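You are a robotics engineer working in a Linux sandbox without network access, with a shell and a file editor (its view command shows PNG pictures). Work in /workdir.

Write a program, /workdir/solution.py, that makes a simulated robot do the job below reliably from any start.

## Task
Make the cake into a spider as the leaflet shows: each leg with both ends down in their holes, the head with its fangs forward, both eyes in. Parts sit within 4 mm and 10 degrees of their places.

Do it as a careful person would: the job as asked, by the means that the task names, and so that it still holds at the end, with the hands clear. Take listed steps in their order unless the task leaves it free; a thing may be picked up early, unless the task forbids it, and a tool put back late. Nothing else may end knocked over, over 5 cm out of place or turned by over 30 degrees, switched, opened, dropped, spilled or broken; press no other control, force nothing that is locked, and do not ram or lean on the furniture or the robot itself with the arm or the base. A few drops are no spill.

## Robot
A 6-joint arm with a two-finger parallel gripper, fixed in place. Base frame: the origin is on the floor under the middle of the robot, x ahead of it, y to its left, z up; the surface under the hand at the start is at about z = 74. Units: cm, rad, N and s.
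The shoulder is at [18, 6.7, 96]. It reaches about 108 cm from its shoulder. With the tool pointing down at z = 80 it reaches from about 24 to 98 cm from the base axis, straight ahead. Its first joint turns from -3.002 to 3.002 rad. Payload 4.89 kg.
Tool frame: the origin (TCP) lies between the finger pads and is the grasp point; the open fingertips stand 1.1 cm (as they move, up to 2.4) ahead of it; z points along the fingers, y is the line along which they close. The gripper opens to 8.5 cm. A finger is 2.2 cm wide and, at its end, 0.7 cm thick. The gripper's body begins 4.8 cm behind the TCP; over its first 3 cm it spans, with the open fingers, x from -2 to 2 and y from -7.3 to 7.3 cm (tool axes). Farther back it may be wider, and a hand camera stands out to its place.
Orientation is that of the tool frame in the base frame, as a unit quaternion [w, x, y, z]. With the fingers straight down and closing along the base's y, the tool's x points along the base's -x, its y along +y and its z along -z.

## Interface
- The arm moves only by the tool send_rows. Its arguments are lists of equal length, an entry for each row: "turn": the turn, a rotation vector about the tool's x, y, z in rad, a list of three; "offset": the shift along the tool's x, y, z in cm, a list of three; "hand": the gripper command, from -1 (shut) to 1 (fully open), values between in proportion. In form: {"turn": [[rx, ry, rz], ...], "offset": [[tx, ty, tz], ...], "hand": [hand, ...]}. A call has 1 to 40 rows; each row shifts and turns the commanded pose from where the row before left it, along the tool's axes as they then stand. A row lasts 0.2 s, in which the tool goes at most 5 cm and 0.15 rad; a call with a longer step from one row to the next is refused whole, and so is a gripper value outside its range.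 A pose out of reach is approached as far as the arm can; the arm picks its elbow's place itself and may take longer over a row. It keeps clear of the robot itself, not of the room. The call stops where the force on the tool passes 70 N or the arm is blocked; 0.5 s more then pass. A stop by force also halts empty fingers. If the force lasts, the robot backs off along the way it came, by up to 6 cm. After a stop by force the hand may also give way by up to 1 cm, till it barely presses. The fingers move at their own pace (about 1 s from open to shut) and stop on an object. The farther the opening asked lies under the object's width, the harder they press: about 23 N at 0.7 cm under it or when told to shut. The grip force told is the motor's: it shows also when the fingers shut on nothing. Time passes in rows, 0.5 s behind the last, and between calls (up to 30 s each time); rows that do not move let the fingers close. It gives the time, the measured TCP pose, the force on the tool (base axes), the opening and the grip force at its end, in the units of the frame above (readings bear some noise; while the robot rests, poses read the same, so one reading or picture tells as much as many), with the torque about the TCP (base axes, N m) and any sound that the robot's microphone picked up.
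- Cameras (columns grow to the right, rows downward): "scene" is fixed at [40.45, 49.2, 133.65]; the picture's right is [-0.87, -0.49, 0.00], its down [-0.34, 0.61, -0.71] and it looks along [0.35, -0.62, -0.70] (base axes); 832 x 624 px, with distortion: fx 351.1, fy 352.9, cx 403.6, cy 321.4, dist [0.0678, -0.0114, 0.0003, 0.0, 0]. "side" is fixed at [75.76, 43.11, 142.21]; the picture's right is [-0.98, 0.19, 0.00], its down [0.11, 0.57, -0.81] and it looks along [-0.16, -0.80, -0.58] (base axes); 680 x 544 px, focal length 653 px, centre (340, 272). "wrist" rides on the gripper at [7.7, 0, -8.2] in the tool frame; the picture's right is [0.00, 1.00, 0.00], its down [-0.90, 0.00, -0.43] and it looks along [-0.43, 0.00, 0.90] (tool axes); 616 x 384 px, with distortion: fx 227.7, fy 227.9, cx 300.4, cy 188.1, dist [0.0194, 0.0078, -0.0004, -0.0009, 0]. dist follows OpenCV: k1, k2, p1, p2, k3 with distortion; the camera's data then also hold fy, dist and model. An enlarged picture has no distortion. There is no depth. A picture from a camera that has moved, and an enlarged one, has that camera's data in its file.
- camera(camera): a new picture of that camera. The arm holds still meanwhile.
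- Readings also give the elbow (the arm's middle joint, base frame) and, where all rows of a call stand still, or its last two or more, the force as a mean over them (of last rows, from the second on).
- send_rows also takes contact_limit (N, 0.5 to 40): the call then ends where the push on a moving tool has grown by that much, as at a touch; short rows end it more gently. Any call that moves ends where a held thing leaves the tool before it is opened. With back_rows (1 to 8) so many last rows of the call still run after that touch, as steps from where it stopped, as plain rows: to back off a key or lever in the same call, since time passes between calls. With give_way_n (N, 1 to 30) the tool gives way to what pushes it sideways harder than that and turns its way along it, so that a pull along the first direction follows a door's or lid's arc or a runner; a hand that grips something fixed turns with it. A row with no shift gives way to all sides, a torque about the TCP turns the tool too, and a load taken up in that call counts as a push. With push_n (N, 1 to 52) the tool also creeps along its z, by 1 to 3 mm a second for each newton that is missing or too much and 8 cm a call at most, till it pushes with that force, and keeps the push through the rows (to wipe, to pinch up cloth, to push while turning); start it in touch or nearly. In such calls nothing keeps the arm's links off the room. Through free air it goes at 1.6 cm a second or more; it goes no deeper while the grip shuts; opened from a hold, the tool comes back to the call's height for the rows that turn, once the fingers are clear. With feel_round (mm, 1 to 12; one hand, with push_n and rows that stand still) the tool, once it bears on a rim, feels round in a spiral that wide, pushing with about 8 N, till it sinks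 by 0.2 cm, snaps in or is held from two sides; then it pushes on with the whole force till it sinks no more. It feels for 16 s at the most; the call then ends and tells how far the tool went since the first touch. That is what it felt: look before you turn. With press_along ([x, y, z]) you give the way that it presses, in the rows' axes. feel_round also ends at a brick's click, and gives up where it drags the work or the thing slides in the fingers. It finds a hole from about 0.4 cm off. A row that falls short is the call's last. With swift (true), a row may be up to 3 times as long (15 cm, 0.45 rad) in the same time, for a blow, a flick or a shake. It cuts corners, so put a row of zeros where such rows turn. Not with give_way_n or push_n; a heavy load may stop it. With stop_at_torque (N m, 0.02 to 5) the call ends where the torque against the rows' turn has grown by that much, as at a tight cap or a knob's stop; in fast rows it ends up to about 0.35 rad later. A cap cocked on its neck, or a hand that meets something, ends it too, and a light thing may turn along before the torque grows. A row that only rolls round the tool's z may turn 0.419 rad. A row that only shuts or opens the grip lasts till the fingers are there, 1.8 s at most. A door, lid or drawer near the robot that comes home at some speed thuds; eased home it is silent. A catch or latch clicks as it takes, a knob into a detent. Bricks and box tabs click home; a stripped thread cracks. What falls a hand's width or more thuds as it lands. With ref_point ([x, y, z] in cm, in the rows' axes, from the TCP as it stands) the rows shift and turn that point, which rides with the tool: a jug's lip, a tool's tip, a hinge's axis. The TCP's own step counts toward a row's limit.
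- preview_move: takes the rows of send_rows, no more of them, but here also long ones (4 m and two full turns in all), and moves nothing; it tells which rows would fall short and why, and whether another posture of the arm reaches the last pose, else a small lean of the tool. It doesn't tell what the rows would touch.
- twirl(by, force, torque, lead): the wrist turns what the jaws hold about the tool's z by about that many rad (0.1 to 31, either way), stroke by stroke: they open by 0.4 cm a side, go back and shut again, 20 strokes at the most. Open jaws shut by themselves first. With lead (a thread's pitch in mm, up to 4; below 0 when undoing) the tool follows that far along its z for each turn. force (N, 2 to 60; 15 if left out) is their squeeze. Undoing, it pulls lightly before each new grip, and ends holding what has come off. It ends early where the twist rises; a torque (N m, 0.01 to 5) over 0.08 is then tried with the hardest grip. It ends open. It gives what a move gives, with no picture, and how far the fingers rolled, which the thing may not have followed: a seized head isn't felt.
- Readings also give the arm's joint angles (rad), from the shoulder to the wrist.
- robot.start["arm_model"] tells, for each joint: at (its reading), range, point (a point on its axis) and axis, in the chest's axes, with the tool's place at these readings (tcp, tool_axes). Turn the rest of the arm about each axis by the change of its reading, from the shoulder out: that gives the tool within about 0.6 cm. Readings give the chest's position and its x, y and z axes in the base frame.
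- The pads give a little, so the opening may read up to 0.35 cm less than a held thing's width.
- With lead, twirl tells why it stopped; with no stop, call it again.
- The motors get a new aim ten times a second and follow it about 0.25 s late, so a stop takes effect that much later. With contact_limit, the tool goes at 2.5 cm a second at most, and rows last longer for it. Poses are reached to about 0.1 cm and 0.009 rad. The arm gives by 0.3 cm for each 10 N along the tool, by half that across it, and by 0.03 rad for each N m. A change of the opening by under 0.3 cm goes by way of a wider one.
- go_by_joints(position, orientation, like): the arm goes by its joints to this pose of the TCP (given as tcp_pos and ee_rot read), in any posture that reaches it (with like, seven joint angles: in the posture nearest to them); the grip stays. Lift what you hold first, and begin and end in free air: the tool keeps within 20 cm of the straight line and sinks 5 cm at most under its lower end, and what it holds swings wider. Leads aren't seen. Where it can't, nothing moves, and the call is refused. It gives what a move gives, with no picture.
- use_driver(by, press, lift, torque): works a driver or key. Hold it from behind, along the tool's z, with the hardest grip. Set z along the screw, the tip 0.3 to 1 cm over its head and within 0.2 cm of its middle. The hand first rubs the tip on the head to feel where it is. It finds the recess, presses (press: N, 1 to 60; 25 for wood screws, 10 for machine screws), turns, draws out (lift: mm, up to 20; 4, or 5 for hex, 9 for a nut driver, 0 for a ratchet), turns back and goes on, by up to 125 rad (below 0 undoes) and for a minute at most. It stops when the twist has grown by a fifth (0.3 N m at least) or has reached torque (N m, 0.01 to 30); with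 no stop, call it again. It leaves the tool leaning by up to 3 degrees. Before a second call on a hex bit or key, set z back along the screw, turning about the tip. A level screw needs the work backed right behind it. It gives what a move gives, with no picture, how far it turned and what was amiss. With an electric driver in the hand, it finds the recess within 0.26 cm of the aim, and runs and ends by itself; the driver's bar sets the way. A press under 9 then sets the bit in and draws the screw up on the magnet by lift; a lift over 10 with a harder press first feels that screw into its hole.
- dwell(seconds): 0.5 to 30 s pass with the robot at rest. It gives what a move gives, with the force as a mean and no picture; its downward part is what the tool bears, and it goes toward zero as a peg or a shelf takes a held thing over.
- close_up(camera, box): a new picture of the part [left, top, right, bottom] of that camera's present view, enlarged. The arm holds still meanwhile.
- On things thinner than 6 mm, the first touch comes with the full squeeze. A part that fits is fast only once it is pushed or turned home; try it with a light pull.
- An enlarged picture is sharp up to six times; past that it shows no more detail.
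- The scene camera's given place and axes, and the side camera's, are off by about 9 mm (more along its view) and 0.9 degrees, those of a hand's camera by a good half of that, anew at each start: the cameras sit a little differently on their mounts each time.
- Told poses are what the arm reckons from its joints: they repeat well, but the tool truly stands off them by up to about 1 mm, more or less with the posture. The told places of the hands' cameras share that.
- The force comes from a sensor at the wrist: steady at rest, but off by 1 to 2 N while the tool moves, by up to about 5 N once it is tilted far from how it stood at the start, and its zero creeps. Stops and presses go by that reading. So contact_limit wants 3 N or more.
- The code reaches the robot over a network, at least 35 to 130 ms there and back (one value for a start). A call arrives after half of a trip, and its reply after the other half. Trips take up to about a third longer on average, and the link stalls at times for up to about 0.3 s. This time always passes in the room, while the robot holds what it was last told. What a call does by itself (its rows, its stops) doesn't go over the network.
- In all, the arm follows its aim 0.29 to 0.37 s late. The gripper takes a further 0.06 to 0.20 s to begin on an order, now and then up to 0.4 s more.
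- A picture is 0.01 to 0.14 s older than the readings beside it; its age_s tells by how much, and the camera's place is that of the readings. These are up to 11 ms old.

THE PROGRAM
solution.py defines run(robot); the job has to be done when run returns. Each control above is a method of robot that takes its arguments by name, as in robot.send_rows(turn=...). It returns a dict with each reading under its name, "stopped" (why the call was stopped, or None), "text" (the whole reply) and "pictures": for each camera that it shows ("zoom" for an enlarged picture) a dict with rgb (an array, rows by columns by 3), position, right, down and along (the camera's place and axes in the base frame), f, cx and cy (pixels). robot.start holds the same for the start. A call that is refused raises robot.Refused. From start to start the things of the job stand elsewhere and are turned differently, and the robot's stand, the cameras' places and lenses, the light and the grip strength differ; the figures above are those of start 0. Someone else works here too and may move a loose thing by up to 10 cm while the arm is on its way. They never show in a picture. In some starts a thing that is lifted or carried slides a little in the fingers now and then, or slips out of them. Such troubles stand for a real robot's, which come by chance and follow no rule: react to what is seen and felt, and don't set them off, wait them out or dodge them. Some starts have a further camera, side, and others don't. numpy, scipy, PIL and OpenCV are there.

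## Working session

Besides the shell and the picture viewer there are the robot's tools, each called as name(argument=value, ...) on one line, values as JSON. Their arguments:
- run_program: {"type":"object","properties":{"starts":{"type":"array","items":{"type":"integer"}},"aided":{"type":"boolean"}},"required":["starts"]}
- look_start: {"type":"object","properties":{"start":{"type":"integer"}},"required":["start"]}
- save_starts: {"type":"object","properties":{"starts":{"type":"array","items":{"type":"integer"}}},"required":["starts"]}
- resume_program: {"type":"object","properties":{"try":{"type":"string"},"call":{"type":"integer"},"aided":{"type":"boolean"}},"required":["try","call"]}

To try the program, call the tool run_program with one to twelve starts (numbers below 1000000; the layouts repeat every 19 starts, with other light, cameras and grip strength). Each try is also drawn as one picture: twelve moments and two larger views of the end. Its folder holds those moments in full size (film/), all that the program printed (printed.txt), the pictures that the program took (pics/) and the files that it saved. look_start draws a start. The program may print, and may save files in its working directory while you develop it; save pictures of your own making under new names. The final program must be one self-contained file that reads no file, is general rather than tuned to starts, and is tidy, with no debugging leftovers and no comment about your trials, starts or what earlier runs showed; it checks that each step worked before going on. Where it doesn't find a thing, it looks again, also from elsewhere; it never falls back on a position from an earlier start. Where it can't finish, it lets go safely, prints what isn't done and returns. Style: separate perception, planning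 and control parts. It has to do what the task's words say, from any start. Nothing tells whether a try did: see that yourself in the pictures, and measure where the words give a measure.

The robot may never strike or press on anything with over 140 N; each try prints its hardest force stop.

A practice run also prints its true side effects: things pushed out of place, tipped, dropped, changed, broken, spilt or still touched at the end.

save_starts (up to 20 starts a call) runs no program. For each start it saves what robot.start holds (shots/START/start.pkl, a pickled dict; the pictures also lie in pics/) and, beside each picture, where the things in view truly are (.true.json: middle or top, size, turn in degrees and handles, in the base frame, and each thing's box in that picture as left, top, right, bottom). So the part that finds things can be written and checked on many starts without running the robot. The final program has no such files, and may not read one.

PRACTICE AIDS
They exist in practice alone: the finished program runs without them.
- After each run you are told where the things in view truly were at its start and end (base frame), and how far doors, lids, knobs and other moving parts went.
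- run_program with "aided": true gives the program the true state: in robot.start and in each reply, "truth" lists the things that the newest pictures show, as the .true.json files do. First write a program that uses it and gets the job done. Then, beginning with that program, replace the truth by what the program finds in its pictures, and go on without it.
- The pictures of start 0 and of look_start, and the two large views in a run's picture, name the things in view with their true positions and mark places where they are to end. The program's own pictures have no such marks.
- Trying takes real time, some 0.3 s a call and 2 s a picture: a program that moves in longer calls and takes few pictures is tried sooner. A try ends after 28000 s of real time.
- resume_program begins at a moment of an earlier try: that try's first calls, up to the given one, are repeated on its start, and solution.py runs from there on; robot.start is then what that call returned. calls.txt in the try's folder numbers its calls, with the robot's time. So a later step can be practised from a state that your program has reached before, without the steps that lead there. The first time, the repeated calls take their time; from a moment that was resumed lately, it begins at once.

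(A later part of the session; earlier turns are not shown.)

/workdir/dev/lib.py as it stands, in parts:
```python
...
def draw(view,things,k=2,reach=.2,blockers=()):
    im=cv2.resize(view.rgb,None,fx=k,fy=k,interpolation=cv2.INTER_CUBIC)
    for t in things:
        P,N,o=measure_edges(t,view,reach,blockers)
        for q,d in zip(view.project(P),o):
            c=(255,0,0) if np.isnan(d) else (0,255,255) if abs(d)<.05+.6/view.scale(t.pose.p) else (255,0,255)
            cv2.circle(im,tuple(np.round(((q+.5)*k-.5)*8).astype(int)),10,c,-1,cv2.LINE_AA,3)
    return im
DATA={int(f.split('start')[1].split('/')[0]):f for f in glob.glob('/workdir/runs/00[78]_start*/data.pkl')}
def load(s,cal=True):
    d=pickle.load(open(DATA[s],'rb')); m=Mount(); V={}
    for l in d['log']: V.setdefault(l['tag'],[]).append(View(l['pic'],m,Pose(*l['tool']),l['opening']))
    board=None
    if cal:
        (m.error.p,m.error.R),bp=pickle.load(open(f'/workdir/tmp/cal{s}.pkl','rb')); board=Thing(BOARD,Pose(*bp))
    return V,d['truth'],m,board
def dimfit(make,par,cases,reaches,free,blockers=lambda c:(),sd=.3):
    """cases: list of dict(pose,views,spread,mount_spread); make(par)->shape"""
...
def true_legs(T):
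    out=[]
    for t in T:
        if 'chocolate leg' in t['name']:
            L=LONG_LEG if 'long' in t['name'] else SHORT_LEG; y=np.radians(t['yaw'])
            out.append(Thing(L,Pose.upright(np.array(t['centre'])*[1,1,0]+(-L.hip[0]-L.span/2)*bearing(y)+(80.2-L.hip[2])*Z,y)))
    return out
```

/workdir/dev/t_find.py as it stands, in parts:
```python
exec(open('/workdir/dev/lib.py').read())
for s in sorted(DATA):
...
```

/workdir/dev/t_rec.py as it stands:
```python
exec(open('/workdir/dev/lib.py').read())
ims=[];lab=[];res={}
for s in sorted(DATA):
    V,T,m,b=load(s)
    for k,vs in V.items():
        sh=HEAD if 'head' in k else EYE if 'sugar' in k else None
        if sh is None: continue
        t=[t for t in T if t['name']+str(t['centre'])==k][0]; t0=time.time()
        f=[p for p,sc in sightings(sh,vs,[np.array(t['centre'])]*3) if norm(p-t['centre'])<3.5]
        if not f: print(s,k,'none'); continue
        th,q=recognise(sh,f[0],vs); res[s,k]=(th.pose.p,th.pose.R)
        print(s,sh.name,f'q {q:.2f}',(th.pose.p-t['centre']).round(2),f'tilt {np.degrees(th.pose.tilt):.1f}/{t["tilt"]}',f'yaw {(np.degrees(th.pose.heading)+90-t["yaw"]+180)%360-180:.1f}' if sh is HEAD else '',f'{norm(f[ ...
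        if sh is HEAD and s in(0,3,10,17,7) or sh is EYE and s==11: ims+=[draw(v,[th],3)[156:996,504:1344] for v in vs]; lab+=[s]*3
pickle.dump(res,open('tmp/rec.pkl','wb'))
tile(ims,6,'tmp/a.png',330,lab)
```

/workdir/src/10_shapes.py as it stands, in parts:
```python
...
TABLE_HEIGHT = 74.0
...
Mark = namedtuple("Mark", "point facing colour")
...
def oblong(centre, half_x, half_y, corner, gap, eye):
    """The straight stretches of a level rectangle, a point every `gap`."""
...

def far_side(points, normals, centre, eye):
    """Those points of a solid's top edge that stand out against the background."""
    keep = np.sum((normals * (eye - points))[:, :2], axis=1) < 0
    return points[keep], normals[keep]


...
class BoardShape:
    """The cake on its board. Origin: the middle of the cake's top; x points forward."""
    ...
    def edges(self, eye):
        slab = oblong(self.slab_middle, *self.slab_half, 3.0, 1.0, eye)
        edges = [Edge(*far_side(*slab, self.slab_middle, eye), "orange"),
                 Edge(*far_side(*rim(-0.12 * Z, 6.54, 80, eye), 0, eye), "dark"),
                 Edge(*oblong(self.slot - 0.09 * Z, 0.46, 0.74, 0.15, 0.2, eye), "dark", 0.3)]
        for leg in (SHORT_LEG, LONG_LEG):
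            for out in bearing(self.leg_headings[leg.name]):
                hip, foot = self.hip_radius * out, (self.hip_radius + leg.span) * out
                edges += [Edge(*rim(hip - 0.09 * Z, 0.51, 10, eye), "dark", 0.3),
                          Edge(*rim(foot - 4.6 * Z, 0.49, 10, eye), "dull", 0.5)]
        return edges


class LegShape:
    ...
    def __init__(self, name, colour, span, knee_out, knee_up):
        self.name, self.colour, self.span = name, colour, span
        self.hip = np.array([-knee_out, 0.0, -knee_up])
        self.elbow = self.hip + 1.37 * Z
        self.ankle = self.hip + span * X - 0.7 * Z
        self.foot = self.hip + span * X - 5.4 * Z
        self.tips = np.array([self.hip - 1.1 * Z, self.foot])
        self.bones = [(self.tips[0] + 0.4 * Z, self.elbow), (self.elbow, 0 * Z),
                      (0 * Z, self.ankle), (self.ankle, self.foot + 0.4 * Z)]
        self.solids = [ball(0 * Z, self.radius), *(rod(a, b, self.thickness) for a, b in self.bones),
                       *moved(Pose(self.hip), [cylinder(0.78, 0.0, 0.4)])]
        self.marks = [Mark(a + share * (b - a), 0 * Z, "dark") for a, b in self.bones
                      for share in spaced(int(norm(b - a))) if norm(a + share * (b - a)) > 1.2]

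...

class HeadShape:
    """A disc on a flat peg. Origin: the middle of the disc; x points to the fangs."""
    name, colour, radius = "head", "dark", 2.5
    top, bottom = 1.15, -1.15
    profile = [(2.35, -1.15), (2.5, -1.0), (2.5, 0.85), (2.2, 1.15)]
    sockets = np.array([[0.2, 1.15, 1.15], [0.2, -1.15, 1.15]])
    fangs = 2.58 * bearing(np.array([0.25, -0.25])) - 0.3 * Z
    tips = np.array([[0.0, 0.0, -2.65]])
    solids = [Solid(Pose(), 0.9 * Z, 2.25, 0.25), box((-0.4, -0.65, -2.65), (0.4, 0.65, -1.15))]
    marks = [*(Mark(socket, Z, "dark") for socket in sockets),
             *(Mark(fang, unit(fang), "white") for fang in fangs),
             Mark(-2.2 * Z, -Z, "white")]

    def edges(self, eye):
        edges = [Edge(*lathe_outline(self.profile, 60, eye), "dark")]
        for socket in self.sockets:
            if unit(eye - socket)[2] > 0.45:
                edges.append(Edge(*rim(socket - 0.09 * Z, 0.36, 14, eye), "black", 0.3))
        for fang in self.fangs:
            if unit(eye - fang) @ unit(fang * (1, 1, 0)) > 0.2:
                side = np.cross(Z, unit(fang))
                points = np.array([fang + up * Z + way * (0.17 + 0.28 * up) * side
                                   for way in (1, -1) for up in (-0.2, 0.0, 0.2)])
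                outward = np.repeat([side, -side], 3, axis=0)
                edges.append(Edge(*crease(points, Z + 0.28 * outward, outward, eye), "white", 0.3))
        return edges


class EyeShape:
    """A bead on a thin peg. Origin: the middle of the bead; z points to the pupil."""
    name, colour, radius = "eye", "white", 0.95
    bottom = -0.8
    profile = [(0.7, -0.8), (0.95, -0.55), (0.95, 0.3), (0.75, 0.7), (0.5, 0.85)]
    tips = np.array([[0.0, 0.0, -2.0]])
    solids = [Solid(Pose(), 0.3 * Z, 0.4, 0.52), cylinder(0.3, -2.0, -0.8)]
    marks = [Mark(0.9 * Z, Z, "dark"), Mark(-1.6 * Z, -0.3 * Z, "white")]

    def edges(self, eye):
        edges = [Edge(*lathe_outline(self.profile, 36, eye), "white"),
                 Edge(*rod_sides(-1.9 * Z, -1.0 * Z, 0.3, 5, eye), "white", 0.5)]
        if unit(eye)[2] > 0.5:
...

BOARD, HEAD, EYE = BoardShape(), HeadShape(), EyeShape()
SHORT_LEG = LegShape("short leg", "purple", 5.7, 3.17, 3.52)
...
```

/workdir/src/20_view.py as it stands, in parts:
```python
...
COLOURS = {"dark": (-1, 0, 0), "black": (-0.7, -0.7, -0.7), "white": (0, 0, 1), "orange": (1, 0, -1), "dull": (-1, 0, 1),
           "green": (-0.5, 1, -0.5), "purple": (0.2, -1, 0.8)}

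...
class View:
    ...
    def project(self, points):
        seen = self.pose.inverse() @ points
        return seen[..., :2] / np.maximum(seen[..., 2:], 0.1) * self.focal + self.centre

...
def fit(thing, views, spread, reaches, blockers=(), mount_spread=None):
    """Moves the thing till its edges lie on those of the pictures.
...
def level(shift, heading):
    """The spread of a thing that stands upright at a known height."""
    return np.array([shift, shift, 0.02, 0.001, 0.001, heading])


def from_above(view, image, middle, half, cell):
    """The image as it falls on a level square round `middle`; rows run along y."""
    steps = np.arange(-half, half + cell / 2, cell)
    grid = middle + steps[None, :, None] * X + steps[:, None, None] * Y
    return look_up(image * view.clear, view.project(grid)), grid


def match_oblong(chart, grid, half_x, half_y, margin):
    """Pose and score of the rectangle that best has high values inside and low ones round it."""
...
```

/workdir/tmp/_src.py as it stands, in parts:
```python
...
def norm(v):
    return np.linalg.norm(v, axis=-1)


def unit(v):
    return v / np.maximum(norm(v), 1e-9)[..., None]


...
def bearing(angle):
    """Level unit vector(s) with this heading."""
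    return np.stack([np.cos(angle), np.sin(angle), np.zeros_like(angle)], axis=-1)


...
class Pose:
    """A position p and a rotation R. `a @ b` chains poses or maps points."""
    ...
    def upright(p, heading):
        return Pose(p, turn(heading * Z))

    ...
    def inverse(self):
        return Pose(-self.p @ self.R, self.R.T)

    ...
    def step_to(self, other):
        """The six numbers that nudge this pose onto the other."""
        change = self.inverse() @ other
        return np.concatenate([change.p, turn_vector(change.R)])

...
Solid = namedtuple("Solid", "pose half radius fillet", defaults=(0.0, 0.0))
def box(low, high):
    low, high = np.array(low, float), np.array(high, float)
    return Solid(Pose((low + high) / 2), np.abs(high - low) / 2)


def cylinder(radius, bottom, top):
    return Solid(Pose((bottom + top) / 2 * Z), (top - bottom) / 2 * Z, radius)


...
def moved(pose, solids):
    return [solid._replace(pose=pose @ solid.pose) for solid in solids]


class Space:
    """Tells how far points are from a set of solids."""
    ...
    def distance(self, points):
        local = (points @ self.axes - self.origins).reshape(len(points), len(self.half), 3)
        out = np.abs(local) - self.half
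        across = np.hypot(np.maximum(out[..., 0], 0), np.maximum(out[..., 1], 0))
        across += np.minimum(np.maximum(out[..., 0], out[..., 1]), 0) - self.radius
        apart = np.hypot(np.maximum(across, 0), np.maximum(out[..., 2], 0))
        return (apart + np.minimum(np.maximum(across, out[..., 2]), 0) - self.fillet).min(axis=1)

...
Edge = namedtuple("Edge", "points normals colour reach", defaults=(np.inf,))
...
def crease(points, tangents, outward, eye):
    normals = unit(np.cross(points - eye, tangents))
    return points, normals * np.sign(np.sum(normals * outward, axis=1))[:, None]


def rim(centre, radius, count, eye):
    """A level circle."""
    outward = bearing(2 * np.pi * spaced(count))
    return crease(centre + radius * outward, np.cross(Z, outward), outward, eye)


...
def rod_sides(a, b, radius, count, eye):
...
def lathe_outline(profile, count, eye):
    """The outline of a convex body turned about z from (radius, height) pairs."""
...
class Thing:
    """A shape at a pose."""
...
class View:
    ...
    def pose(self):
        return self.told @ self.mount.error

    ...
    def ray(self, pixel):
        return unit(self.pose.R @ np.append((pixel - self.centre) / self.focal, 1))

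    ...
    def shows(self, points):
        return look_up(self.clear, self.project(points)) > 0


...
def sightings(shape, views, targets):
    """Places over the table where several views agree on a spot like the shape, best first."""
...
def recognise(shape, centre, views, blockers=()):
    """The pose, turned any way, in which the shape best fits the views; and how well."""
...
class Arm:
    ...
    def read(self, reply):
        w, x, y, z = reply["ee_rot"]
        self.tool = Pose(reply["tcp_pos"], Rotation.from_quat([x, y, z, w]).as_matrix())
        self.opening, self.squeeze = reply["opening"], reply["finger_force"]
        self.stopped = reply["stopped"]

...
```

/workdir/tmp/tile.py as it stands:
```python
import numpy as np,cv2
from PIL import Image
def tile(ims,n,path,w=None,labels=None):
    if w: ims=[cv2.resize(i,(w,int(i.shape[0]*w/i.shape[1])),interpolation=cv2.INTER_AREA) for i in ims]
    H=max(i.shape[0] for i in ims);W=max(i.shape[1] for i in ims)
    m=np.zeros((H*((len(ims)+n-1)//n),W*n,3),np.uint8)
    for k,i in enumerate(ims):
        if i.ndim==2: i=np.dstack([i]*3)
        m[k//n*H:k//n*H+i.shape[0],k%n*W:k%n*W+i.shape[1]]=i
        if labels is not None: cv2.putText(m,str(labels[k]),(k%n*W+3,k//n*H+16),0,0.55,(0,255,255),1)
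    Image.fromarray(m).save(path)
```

View /workdir/tmp/a.png

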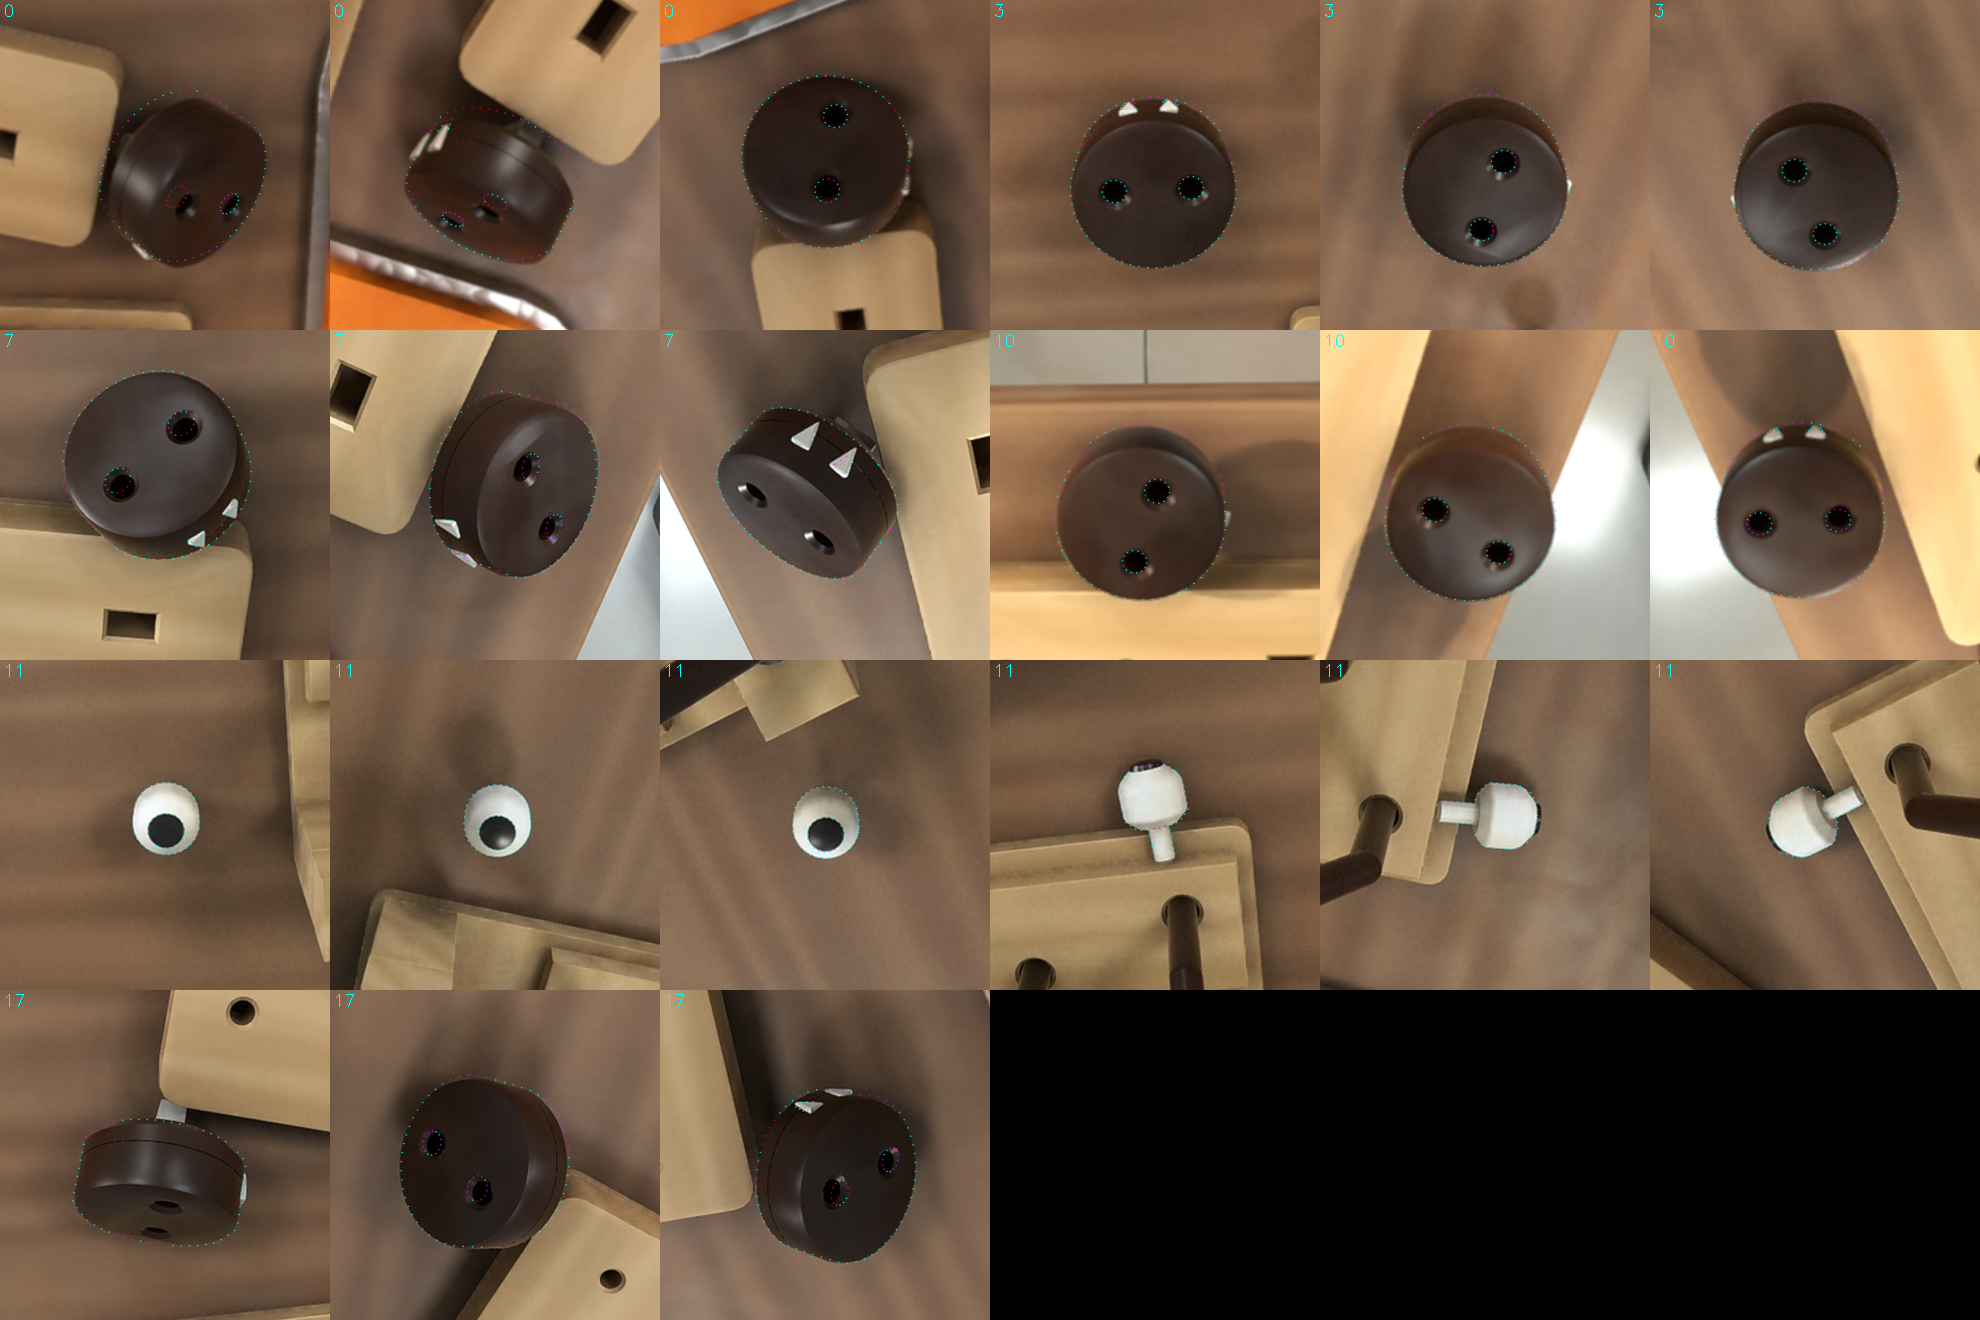

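```bash
cd /workdir; cat > dev/d_head.py <<'E'
exec(open('/workdir/dev/lib.py').read())
D={s:load(s) for s in DATA}; rec=pickle.load(open('tmp/rec.pkl','rb'))
def mkhead(p):
    class B(HeadShape):
        solids=[Solid(Pose(),0.7*Z,2.1,.25)]
        def edges(self,eye):
            e=[Edge(*lathe_outline([(p['r0'],p['z0']),(p['R'],p['z1']),(p['R'],p['z2']),(p['r3'],p['z3'])],60,eye),'dark')]
            for sg in(1,-1):
                so=np.array([p['hx'],sg*p['hy'],p['hz']])
                if unit(eye-self.sockets[0])[2]>.45: e.append(Edge(*rim(so,p['hr'],14,eye),'black',.3))
                f=p['fr']*bearing(np.array(sg*p['fa']))+p['fz']*Z
                if unit(eye-self.fangs[(1-sg)//2])@unit(self.fangs[(1-sg)//2]*(1,1,0))>.2:
                    side=np.cross(Z,unit(f*(1,1,0))); pts=np.array([f+up*Z+w*(p['fw']+.28*up)*side for w in(1,-1) for up in(-.2,0,.2)]); o=np.repeat([side,-side],3,axis=0)
                    e.append(Edge(*crease(pts,Z+.28*o,o,eye),'white',.3))
                    pts=np.array([f+p['ft']*Z+w*side for w in(-.12,.12)]); e.append(Edge(*crease(pts,np.array([side]*2),np.array([Z]*2),eye),'white',.3))
            return e
    return B()
cases=[]
for (s,k),pr in rec.items():
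    V,T,m,b=D[s]; t=[t for t in T if t['name']+str(t['centre'])==k][0]
    if 'head' in k and s not in(4,):
        if t['tilt']<5: cases.append(dict(pose=Pose.upright(np.array(t['centre'])*[1,1,0]+(77.45 if t['centre'][2]>76.3 else 76.65)*Z,np.radians(t['yaw']-90)),views=V[k],spread=[.3,.3,.03,.002,.002,.1],s=s))
        else: cases.append(dict(pose=Pose(*pr),views=V[k],spread=[.4]*3+[.2]*3,s=s))
par=dict(r0=2.3,z0=-1.,z1=-.7,R=2.5,z2=.85,r3=2.2,z3=1.15,hx=.2,hy=1.15,hz=1.06,hr=.36,fr=2.58,fa=.25,fz=-.3,fw=.17,ft=.4)
par=dimfit(mkhead,par,cases,[.3,.3,.3,.2,.2,.15,.15,.15],list(par))
print([(c['s'],round(c['q'],2),round(np.degrees(c['pose'].tilt),1),round(c['pose'].p[2],2)) for c in cases])
ims=[draw(v,[Thing(mkhead(par),c['pose'])],3)[256:896,604:1244] for c in cases if c['s'] in(0,7,17) for v in c['views']]
def mkeye(p):
    class B(EyeShape):
        solids=[Solid(Pose(), 0.3 * Z, 0.3, 0.5)]
        def edges(self,eye):
            e=[Edge(*lathe_outline([(p['r0'],p['z0']),(p['R'],p['z1']),(p['R'],p['z2']),(p['r3'],p['z3']),(p['r4'],p['z4'])],36,eye),'white'),Edge(*rod_sides(-1.9*Z,-1.1*Z,p['rs'],5,eye),'white',.5)]
            if unit(eye)[2]>.5: e.append(Edge(*rim(p['zp']*Z,p['rp'],20,eye),'dark',.5))
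            if abs(unit(eye)[2])<.5:
                sd=unit(np.cross(Z,eye)); pts=np.array([p['tip']*Z+w*sd for w in(-.1,0,.1)]); e.append(Edge(*crease(pts,np.array([sd]*3),np.array([-Z]*3),eye),'white'))
            return e
    return B()
cases=[]
for (s,k),pr in rec.items():
    V,T,m,b=D[s]; t=[t for t in T if t['name']+str(t['centre'])==k][0]
    if 'sugar' in k:
        if t['tilt']<5: cases.append(dict(pose=Pose(pr[0]*[1,1,0]+76.1*Z),views=V[k],spread=[.3,.3,.03,.002,.002,.001],s=s))
        else: cases+=[dict(pose=Pose(*pr),views=V[k],spread=[.4]*3+[.2]*3,s=-1) for _ in range(4)]
par=dict(r0=.7,z0=-.75,z1=-.5,R=.95,z2=.35,r3=.75,z3=.72,r4=.5,z4=.85,zp=.9,rp=.52,rs=.3,tip=-2.1)
par=dimfit(mkeye,par,cases,[.3,.2,.2,.15,.15,.1,.1],list(par),sd=.1)
ims+=[draw(v,[Thing(mkeye(par),c['pose'])],5)[640:1280,1220:1860] for c in [c for c in cases if c['s']<0][:1] for v in c['views']]
print([c['pose'].p for c in cases if c['s']<0][:1])
tile(ims,6,'tmp/a.png',330)
E
python dev/d_head.py
```

```text
0.3 0.0298 0.803
0.3 0.0167 0.888
0.3 0.0169 0.893
0.2 0.0161 0.919
0.2 0.0139 0.92
0.15 0.0132 0.926
0.15 0.0124 0.925
0.15 0.0123 0.923
{'r0': (1.751, 0.198), 'z0': (-1.24, 0.123), 'z1': (-0.728, 0.019), 'R': (2.464, 0.004), 'z2': (0.944, 0.04), 'r3': (2.424, 0.01), 'z3': (1.097, 0.025), 'hx': (0.202, 0.005), 'hy': (1.148, 0.005), 'hz': (1.058, 0.015), 'hr': (0.354, 0.003), 'fr': (2.519, 0.016), 'fa': (0.25, 0.005), 'fz': (-0.107, 0.21), 'fw': (0.177, 0.06), 'ft': (0.595, 0.21)}
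[(0, np.float64(0.84), np.float64(45.2), np.float64(76.37)), (3, np.float64(0.94), np.float64(0.1), np.float64(76.76)), (5, np.float64(0.93), np.float64(0.2), np.float64(76.64)), (7, np.float64(0.93), np.float64(43.9), np.float64(76.3)), (9, np.float64(0.91), np.float64(0.1), np.float64(76.68)), (10, np.float64(0.9), np.float64(0.2), np.float64(76.72)), (11, np.float64(0.92), np.float64(0.1), np.float64(76.73)), (13, np.float64(0.95), np.float64(0.1), np.float64(77.52)), (14, np.float64(0.94), np.float64(0.1), np.float64(77.54)), (16, np.float64(0.92), np.float64(0.1), np.float64(76.75)), (17, np.float64(0.94), np.float64(44.1), np.float64(76.34)), (18, np.float64(0.95), np.float64(46.1), np.float64(76.42))]
0.3 0.0166 0.961
0.2 0.0091 0.977
0.2 0.0088 0.978
0.15 0.0085 0.98
0.15 0.0082 0.98
0.1 0.008 0.981
0.1 0.0078 0.98
{'r0': (0.632, 0.043), 'z0': (-0.743, 0.03), 'z1': (-0.437, 0.015), 'R': (0.948, 0.003), 'z2': (0.399, 0.014), 'r3': (0.848, 0.027), 'z3': (0.632, 0.057), 'r4': (0.598, 0.041), 'z4': (0.881, 0.028), 'zp': (0.919, 0.01), 'rp': (0.502, 0.002), 'rs': (0.297, 0.008), 'tip': (-1.829, 0.027)}
[array([ 43.548, -52.8  ,  75.079])]
```

View /workdir/tmp/a.png

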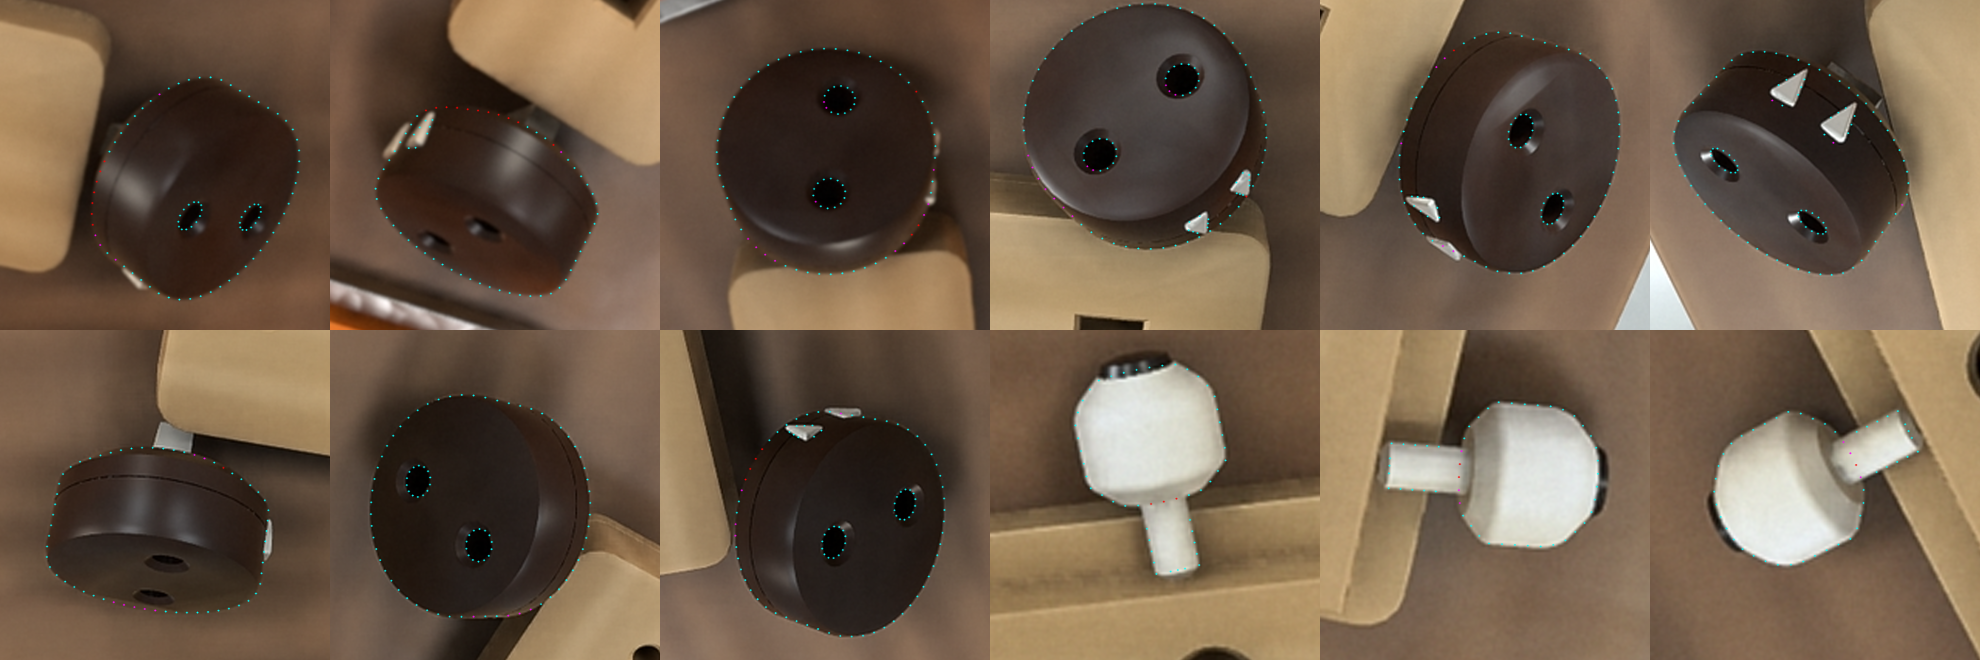

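```bash
cd /workdir; python - <<'E'
s=open('src/10_shapes.py').read()
a=s.index('class HeadShape'); b=s.index('BOARD, HEAD, EYE =')
s=s[:a]+'''class HeadShape:
    """A disc on a flat peg. Origin: the middle of the disc; x points to the fangs."""
    name, colour, radius = "head", "dark", 2.47
    top, bottom = 1.1, -1.2
    profile = [(1.75, -1.2), (2.465, -0.73), (2.465, 0.95), (2.42, 1.1)]
    sockets = np.array([[0.2, 1.15, 1.1], [0.2, -1.15, 1.1]])
    fangs = 2.52 * bearing(np.array([0.25, -0.25])) + 0.1 * Z
    tips = np.array([[0.0, 0.0, -2.7]])
    solids = [cylinder(2.46, -0.73, 1.05), cylinder(1.7, -1.2, 0), box((-0.4, -0.65, -2.7), (0.4, 0.65, 0))]
    marks = [*(Mark(socket, Z, "dark") for socket in sockets),
             *(Mark(fang, unit(fang), "white") for fang in fangs), Mark(-2.2 * Z, -Z, "white")]

    def edges(self, eye):
        edges = [Edge(*lathe_outline(self.profile, 60, eye), "dark")]
        for socket in self.sockets:
            if unit(eye - socket)[2] > 0.45:
                edges.append(Edge(*rim(socket - 0.04 * Z, 0.355, 14, eye), "black", 0.3))
        for fang in self.fangs:
            if unit(eye - fang) @ unit(fang) > 0.1:
                outward = np.repeat([np.cross(Z, unit(fang)), np.cross(unit(fang), Z)], 4, axis=0)
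                slopes = Z + 0.28 * outward
                points = fang + 0.235 * outward + np.tile([-0.4, -0.2, 0.0, 0.2], 2)[:, None] * slopes
                edges.append(Edge(*crease(points, slopes, outward, eye), "white", 0.3))
        return edges


class EyeShape:
    """A bead on a thin peg. Origin: the middle of the bead; z points to the pupil."""
    name, colour, radius = "eye", "white", 0.95
    top, bottom = 0.95, -0.8
    profile = [(0.63, -0.75), (0.95, -0.44), (0.95, 0.4), (0.85, 0.63), (0.6, 0.88)]
    tips = np.array([[0.0, 0.0, -2.0]])
    solids = [Solid(Pose(), 0.28 * Z, 0.42, 0.5), cylinder(0.3, -2.0, 0)]
    marks = [Mark(0.92 * Z, Z, "dark"), Mark(-1.5 * Z, -0.3 * Z, "white")]

    def edges(self, eye):
        edges = [Edge(*lathe_outline(self.profile, 36, eye), "white"),
                 Edge(*rod_sides(-1.8 * Z, -1.0 * Z, 0.3, 5, eye), "white", 0.5)]
        if unit(eye)[2] > 0.5:
            edges.append(Edge(*rim(0.92 * Z, 0.5, 20, eye), "dark", 0.5))
        return edges


'''+s[b:]
open('src/10_shapes.py','w').write(s)
E
sed -i 's/^        print(s,sh.name,f.q {q:.2f}/        if sh is EYE and t["tilt"]<5: EZ.append((q,th.pose.p[2]-b.pose.p[2]+80.2,np.degrees(th.pose.tilt))); continue\n&/; s/^ims=\[\];lab=\[\];res={}/&;EZ=[]/' dev/t_rec.py; echo 'print(np.mean(EZ,0),np.std(EZ,0),np.min(EZ,0))' >> dev/t_rec.py; python dev/t_rec.py
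cat > dev/t_leg.py <<'E'
exec(open('/workdir/dev/lib.py').read())
for s in sorted(DATA):
    V,T,m,b=load(s); out=[]; t0=time.time()
    vs=V['survey']
    for l in true_legs(T):
        ws=[v for v in vs if v.shows(l.pose.p[None])[0]]
        th,q=recognise(l.shape,l.pose.p+np.random.normal(0,.1,3),ws); e=l.pose.step_to(th.pose)
        out.append(f'{len(ws)}:{q:.2f}/{np.degrees(norm(e[3:])):.1f}')
    print(s,*out,round(time.time()-t0,1))
E
python dev/t_leg.py
```

```text
0 head q 0.85 [0.49 0.26 0.57] tilt 45.2/45 yaw 4.7 0.61 0.3s
3 head q 0.94 [-0.   -0.03  0.86] tilt 0.9/0 yaw -0.4 0.24 0.3s
4 head q 0.83 [0.28 0.41 0.74] tilt 44.1/44 yaw -0.3 0.42 0.3s
5 head q 0.92 [-0.01 -0.02  0.74] tilt 1.5/0 yaw -0.3 0.06 0.3s
7 head q 0.94 [-0.4   0.33  0.59] tilt 44.0/44 yaw 15.2 0.52 0.3s
9 head q 0.90 [ 0.08 -0.05  0.78] tilt 0.7/0 yaw -0.4 0.47 0.3s
10 head q 0.89 [0.06 0.07 0.82] tilt 1.8/0 yaw 0.3 0.22 0.3s
11 head q 0.92 [0.04 0.07 0.83] tilt 0.7/0 yaw 0.4 0.22 0.3s
11 eye q 0.95 [-0.35  0.3   0.08] tilt 100.4/98  0.21 0.3s
13 head q 0.94 [0.01 0.16 0.82] tilt 0.5/0 yaw -0.4 0.11 0.3s
14 head q 0.95 [ 0.04 -0.01  0.85] tilt 1.0/0 yaw 0.7 0.32 0.3s
16 head q 0.93 [ 0.1  -0.05  0.85] tilt 1.0/0 yaw 0.4 0.12 0.3s
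17 head q 0.92 [ 0.09 -0.28  0.64] tilt 44.2/44 yaw 0.1 0.28 0.3s
18 head q 0.94 [-0.42  0.34  0.62] tilt 46.2/46 yaw 6.8 0.59 0.2s
[ 0.99  76.135  0.259] [0.016 0.027 0.134] [ 0.935 76.066  0.081]
0 2:0.94/0.7 2:0.93/1.6 2:0.87/1.1 2:0.91/1.9 4:0.91/0.6 3:0.90/0.7 4:0.91/0.5 4:0.92/0.6 1.3
3 2:0.95/0.8 2:0.95/0.3 2:0.90/0.2 2:0.91/0.6 4:0.91/0.2 3:0.88/0.3 3:0.89/0.3 4:0.92/0.8 1.2
4 2:0.93/0.9 2:0.90/0.2 2:0.89/0.4 2:0.91/1.4 4:0.90/0.3 4:0.92/0.3 4:0.90/0.3 4:0.91/0.3 1.3
5 2:0.90/0.5 2:0.92/1.1 2:0.94/0.4 1:0.90/0.7 4:0.88/0.3 4:0.88/0.3 4:0.90/0.4 3:0.89/1.4 1.2
7 2:0.91/0.3 2:0.94/0.2 2:0.90/0.3 2:0.86/0.5 3:0.89/0.4 3:0.93/0.8 4:0.87/0.4 4:0.91/1.0 1.3
9 2:0.90/0.2 2:0.93/0.3 2:0.92/0.3 2:0.91/1.7 4:0.92/0.1 4:0.92/0.2 4:0.94/0.2 4:0.91/0.5 1.3
10 2:0.91/0.7 2:0.92/0.5 2:0.92/2.3 2:0.83/1.0 4:0.85/0.5 4:0.84/1.2 4:0.82/0.7 4:0.87/0.9 1.3
11 2:0.91/0.4 2:0.90/0.4 2:0.88/0.4 2:0.87/0.4 4:0.92/0.5 3:0.88/0.4 3:0.90/0.3 3:0.93/0.6 1.2
13 2:0.88/0.6 2:0.93/0.5 2:0.89/0.6 2:0.90/1.1 4:0.92/0.4 4:0.92/0.4 4:0.94/0.5 4:0.92/0.8 1.3
14 2:0.91/0.8 2:0.96/1.0 2:0.93/1.3 2:0.93/0.3 4:0.90/0.6 4:0.79/1.2 4:0.89/0.6 4:0.90/0.6 1.3
16 2:0.92/0.7 2:0.90/0.7 2:0.91/0.6 2:0.93/1.6 4:0.91/0.4 4:0.90/0.7 4:0.91/0.5 4:0.92/0.6 1.3
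17 2:0.94/0.1 2:0.91/0.2 2:0.90/0.2 2:0.90/0.2 3:0.88/0.3 4:0.91/0.2 3:0.92/0.1 3:0.93/0.3 1.2
18 2:0.95/1.3 2:0.89/1.8 2:0.91/0.5 2:0.94/0.8 4:0.91/0.4 4:0.90/0.6 4:0.90/0.4 4:0.91/0.4 1.3
```

```bash
cd /workdir; python - <<'E'
s=open('src/10_shapes.py').read()
s=s.replace("top, bottom = 0.95, -0.8","top, bottom = 0.92, -0.92").replace("np.array([[0.0, 0.0, -2.0]])","np.array([[0.0, 0.0, -2.1]])").replace("cylinder(0.3, -2.0, 0)","cylinder(0.3, -2.1, 0)")
s=s.replace('''BOARD, HEAD, EYE = BoardShape(), HeadShape(), EyeShape()''','''class StandShape:
    """The wooden topper stand. Origin: the middle of its top."""
    name, height, half = "topper stand", 2.3, (3.0, 7.5)
    solids = [Solid(Pose(-1.15 * Z), np.array([2.0, 6.5, 1.15]), 1.0)]

    def edges(self, eye):
        return [Edge(*far_side(*oblong(0 * Z, *self.half, 1.0, 0.4, eye), eye), "wood")]


BOARD, HEAD, EYE, STAND = BoardShape(), HeadShape(), EyeShape(), StandShape()''')
s=s.replace("def far_side(points, normals, centre, eye)","def far_side(points, normals, eye)").replace("far_side(*slab, self.slab_middle, eye)","far_side(*slab, eye)").replace("80, eye), 0, eye)","80, eye), eye)")
s=s.replace('''        self.marks = [Mark(a + share''','''        self.block = moved(Pose(self.hip), [box((-1.6, -2.4, -6.2), (1.7, 2.4, 0.0)),
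                                            box((1.7, -2.4, -6.2), (9.0, 2.4, -4.4)),
                                            box((9.0, -2.4, -6.2), (9.6, 2.4, -5.3))])
        self.marks = [Mark(a + share''')
open('src/10_shapes.py','w').write(s)
s=open('src/20_view.py').read()
s=s.replace('''"purple": (0.2, -1, 0.8)}''','''"purple": (0.2, -1, 0.8), "wood": (0, 1, 0)}''')
open('src/20_view.py','w').write(s)
E
cat >> src/30_find.py <<'E'

def spot_stand(views, middle, others):
    """The topper stand near `middle`, or None: a pale oblong that is none of the other solids."""
    total, count = 0, 0
    for view in views:
        red, green, blue = np.log(np.float32(view.rgb) + 10).transpose(2, 0, 1)
        warm = red - blue > 0.25
        pale = np.clip(green - np.median(green[warm]), 0, 0.4) / 0.4 * warm * (red - green < 0.45)
        chart, grid = from_above(view, pale, np.append(middle[:2], TABLE_HEIGHT + STAND.height), 36, 0.3)
        total, count = total + chart, count + view.shows(grid)
    chart = total / np.maximum(count, 1)
    chart[Space(others).distance(grid.reshape(-1, 3)).reshape(chart.shape) < 0.8] = 0
    pose, score = match_oblong(np.float32(chart), grid, *STAND.half, 1.2)
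    stand = Thing(STAND, pose)
    return stand, score, fit(stand, views, level(1.0, 0.1), (1.0, 0.5, 0.3), others)

E
cat >> dev/lib.py <<'E'
def wire(view,solids,im=None,k=2,col=(0,255,255)):
    if im is None: im=cv2.resize(view.rgb,None,fx=k,fy=k,interpolation=cv2.INTER_CUBIC)
    for s in solids:
        C=np.array(list(product((-1,1),repeat=3))); u=(view.project(s.pose@(C*(s.half+[s.radius,s.radius,0]+s.fillet)))+.5)*k
        for i,j in combinations(range(8),2):
            if (C[i]!=C[j]).sum()==1: cv2.line(im,tuple(np.int32(u[i]*8)),tuple(np.int32(u[j]*8)),col,1,cv2.LINE_AA,3)
    return im
E
cat > dev/t_stand.py <<'E'
exec(open('/workdir/dev/lib.py').read())
ims=[]
for s in sorted(DATA):
    V,T,m,b=load(s); t0=time.time(); legs=true_legs(T); oth=b.solids+[x for l in legs for x in moved(l.pose,l.shape.block)]
    t=[t for t in T if 'stand' in t['name'] and 'topper' in t['name']][0]
    st,sc,q=spot_stand(V['board'][:1]+V['survey'],b.pose@np.array([0,35,0]),oth)
    print(s,f'{sc:.2f} {q:.2f}',(st.pose.p-t['centre'])[:2].round(2),round((np.degrees(st.pose.heading)+90-t['yaw']+90)%180-90,1),round(time.time()-t0,1))
    if s==11:
        for k,vs in V.items():
            if '43.9' in k or 'long' in k: ims+=[wire(v,oth+st.solids) for v in vs]
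tile(ims,2,'tmp/a.png',800)
E
python dev/t_stand.py
```

```text
0 0.76 1.00 [0.1  0.05] 0.3 0.4
3 0.78 1.00 [ 0.05 -0.02] -0.0 0.3
4 0.83 1.00 [-0.03 -0.02] 0.5 0.3
5 0.86 1.00 [-0.04 -0.03] -0.0 0.3
7 0.76 0.95 [0.01 0.1 ] -0.3 0.3
9 0.84 1.00 [ 0.11 -0.06] -0.0 0.3
10 0.85 0.88 [ 0.12 -0.09] -0.1 0.3
11 0.87 1.00 [0.03 0.03] -0.1 0.3
13 0.53 0.96 [-0.06  0.1 ] -0.4 0.3
14 0.44 0.65 [ 0.01 -0.11] 0.1 0.3
16 0.83 0.99 [ 0.13 -0.02] 0.1 0.3
17 0.82 0.99 [-0.14  0.11] -0.2 0.3
18 0.82 1.00 [-0.05 -0.06] 0.0 0.3
```

View /workdir/tmp/a.png

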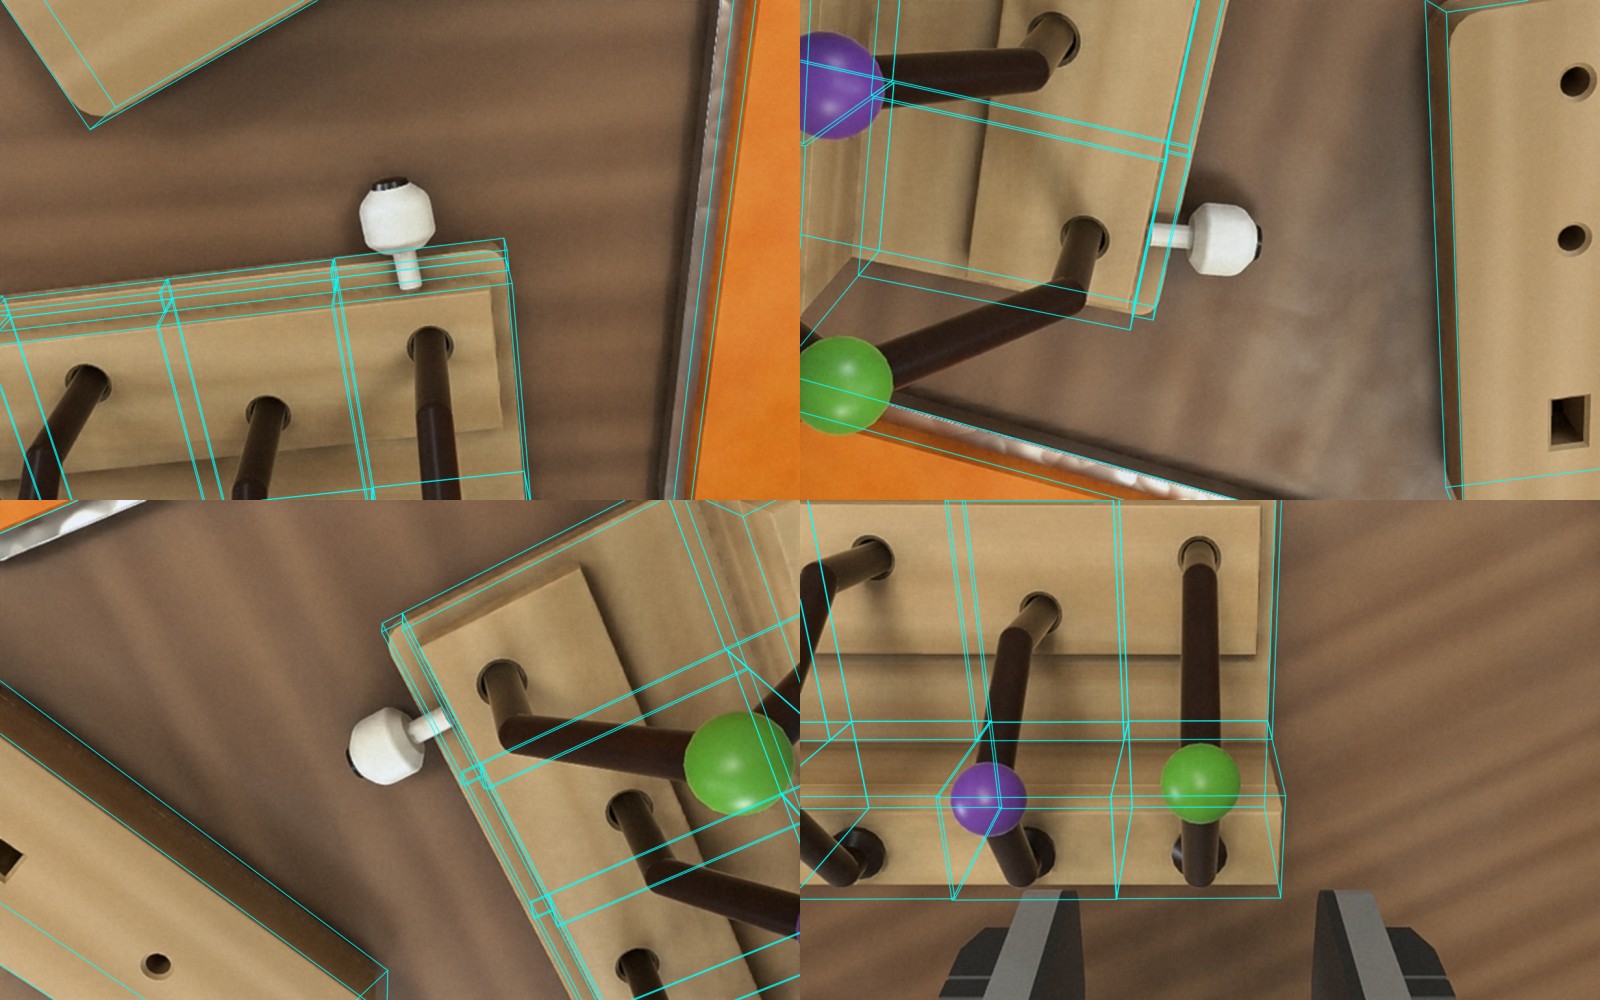

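```bash
cd /workdir; cat > dev/t_sur.py <<'E'
exec(open('/workdir/dev/lib.py').read())
for s in sorted(DATA):
    V,T,m,b=load(s); vs=V['board'][:1]+V['survey']; legs=true_legs(T)
    tg=[v.pose.p+v.ray(v.size/2)*(77-v.pose.p[2])/v.ray(v.size/2)[2] for v in vs]
    out=[];t0=time.time(); bl=b.solids+[x for l in legs for x in l.solids+moved(l.pose,l.shape.block)]
    for sh,nm in((HEAD,'head'),(EYE,'sugar')):
        TT=[t for t in T if nm in t['name']]; good=[];bad=[]
        for p,sc in sightings(sh,vs,tg):
            q=b.pose.inverse()@p
            if q[0]<-15.3 and abs(q[1]+4)<28 or norm(q[:2])<6.5: continue
            ws=[v for v in vs if v.shows(p[None])[0]]
            th,ql=recognise(sh,p,ws,bl); e=[norm(p-t['centre']) for t in TT]
            if min(e)<3.5: good.append(f"{ql:.2f}({np.degrees(th.pose.tilt):.0f}/{TT[np.argmin(e)]['tilt']})")
            else: bad.append(ql)
        out.append(f"{nm} {' '.join(good)} ! {len(bad)} {np.sort(bad)[::-1][:3].round(2)}")
    print(s,' | '.join(out),round(time.time()-t0,1))
E
python dev/t_sur.py; python - <<'E'
exec(open('/workdir/dev/lib.py').read())
g=pickle.load(open('runs/006_start2/geo.pkl','rb'))
tile([cv2.resize(g[i]['rgb'][:,215:400],None,fx=2.4,fy=2.4,interpolation=cv2.INTER_CUBIC) for i in (0,3,4,7)],4,'tmp/a.png')
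E
```

```text
0 head 0.66(35/45) ! 3 [0.42 0.28 0.23] | sugar 0.87(3/0) 0.92(3/0) ! 13 [0.51 0.46 0.43] 2.3
3 head 0.89(5/0) ! 1 [0.43] | sugar 0.96(1/0) 0.97(2/0) ! 12 [0.55 0.55 0.44] 1.6
4 head 0.37(83/44) ! 3 [0.43 0.27 0.23] | sugar 0.94(1/0) 1.00(1/0) ! 15 [0.53 0.5  0.45] 2.6
5 head 0.91(6/0) ! 4 [0.34 0.27 0.25] | sugar 0.90(3/0) 0.91(0/0) ! 8 [0.66 0.49 0.42] 2.2
7 head 0.92(44/44) ! 2 [0.39 0.29] | sugar 0.89(2/0) 0.92(1/0) ! 11 [0.74 0.53 0.52] 2.0
9 head 0.94(2/0) ! 2 [0.45 0.27] | sugar 0.91(2/0) 0.96(2/0) ! 11 [0.51 0.37 0.36] 2.4
10 head 0.80(5/0) ! 2 [0.32 0.29] | sugar 0.78(1/0) 0.90(5/0) ! 13 [0.68 0.64 0.52] 2.0
11 head 0.66(19/0) ! 1 [0.45] | sugar 0.94(100/98) 0.92(1/0) ! 13 [0.45 0.38 0.37] 1.8
13 head 0.96(2/0) ! 3 [0.47 0.25 0.23] | sugar 0.93(2/0) 0.98(1/0) ! 10 [0.55 0.47 0.39] 2.2
14 head 0.73(5/0) ! 1 [0.42] | sugar 0.73(1/0) 0.94(5/0) ! 7 [0.59 0.55 0.48] 1.4
16 head 0.88(4/0) ! 1 [0.48] | sugar 0.88(2/0) 0.90(3/0) ! 10 [0.4  0.36 0.33] 1.7
17 head 0.41(76/44) ! 1 [0.36] | sugar 0.96(1/0) 1.00(1/0) ! 11 [0.46 0.45 0.45] 1.7
18 head 0.45(112/46) ! 3 [0.42 0.26 0.25] | sugar 0.96(1/0) 1.00(1/0) ! 12 [0.6  0.59 0.4 ] 2.4
```

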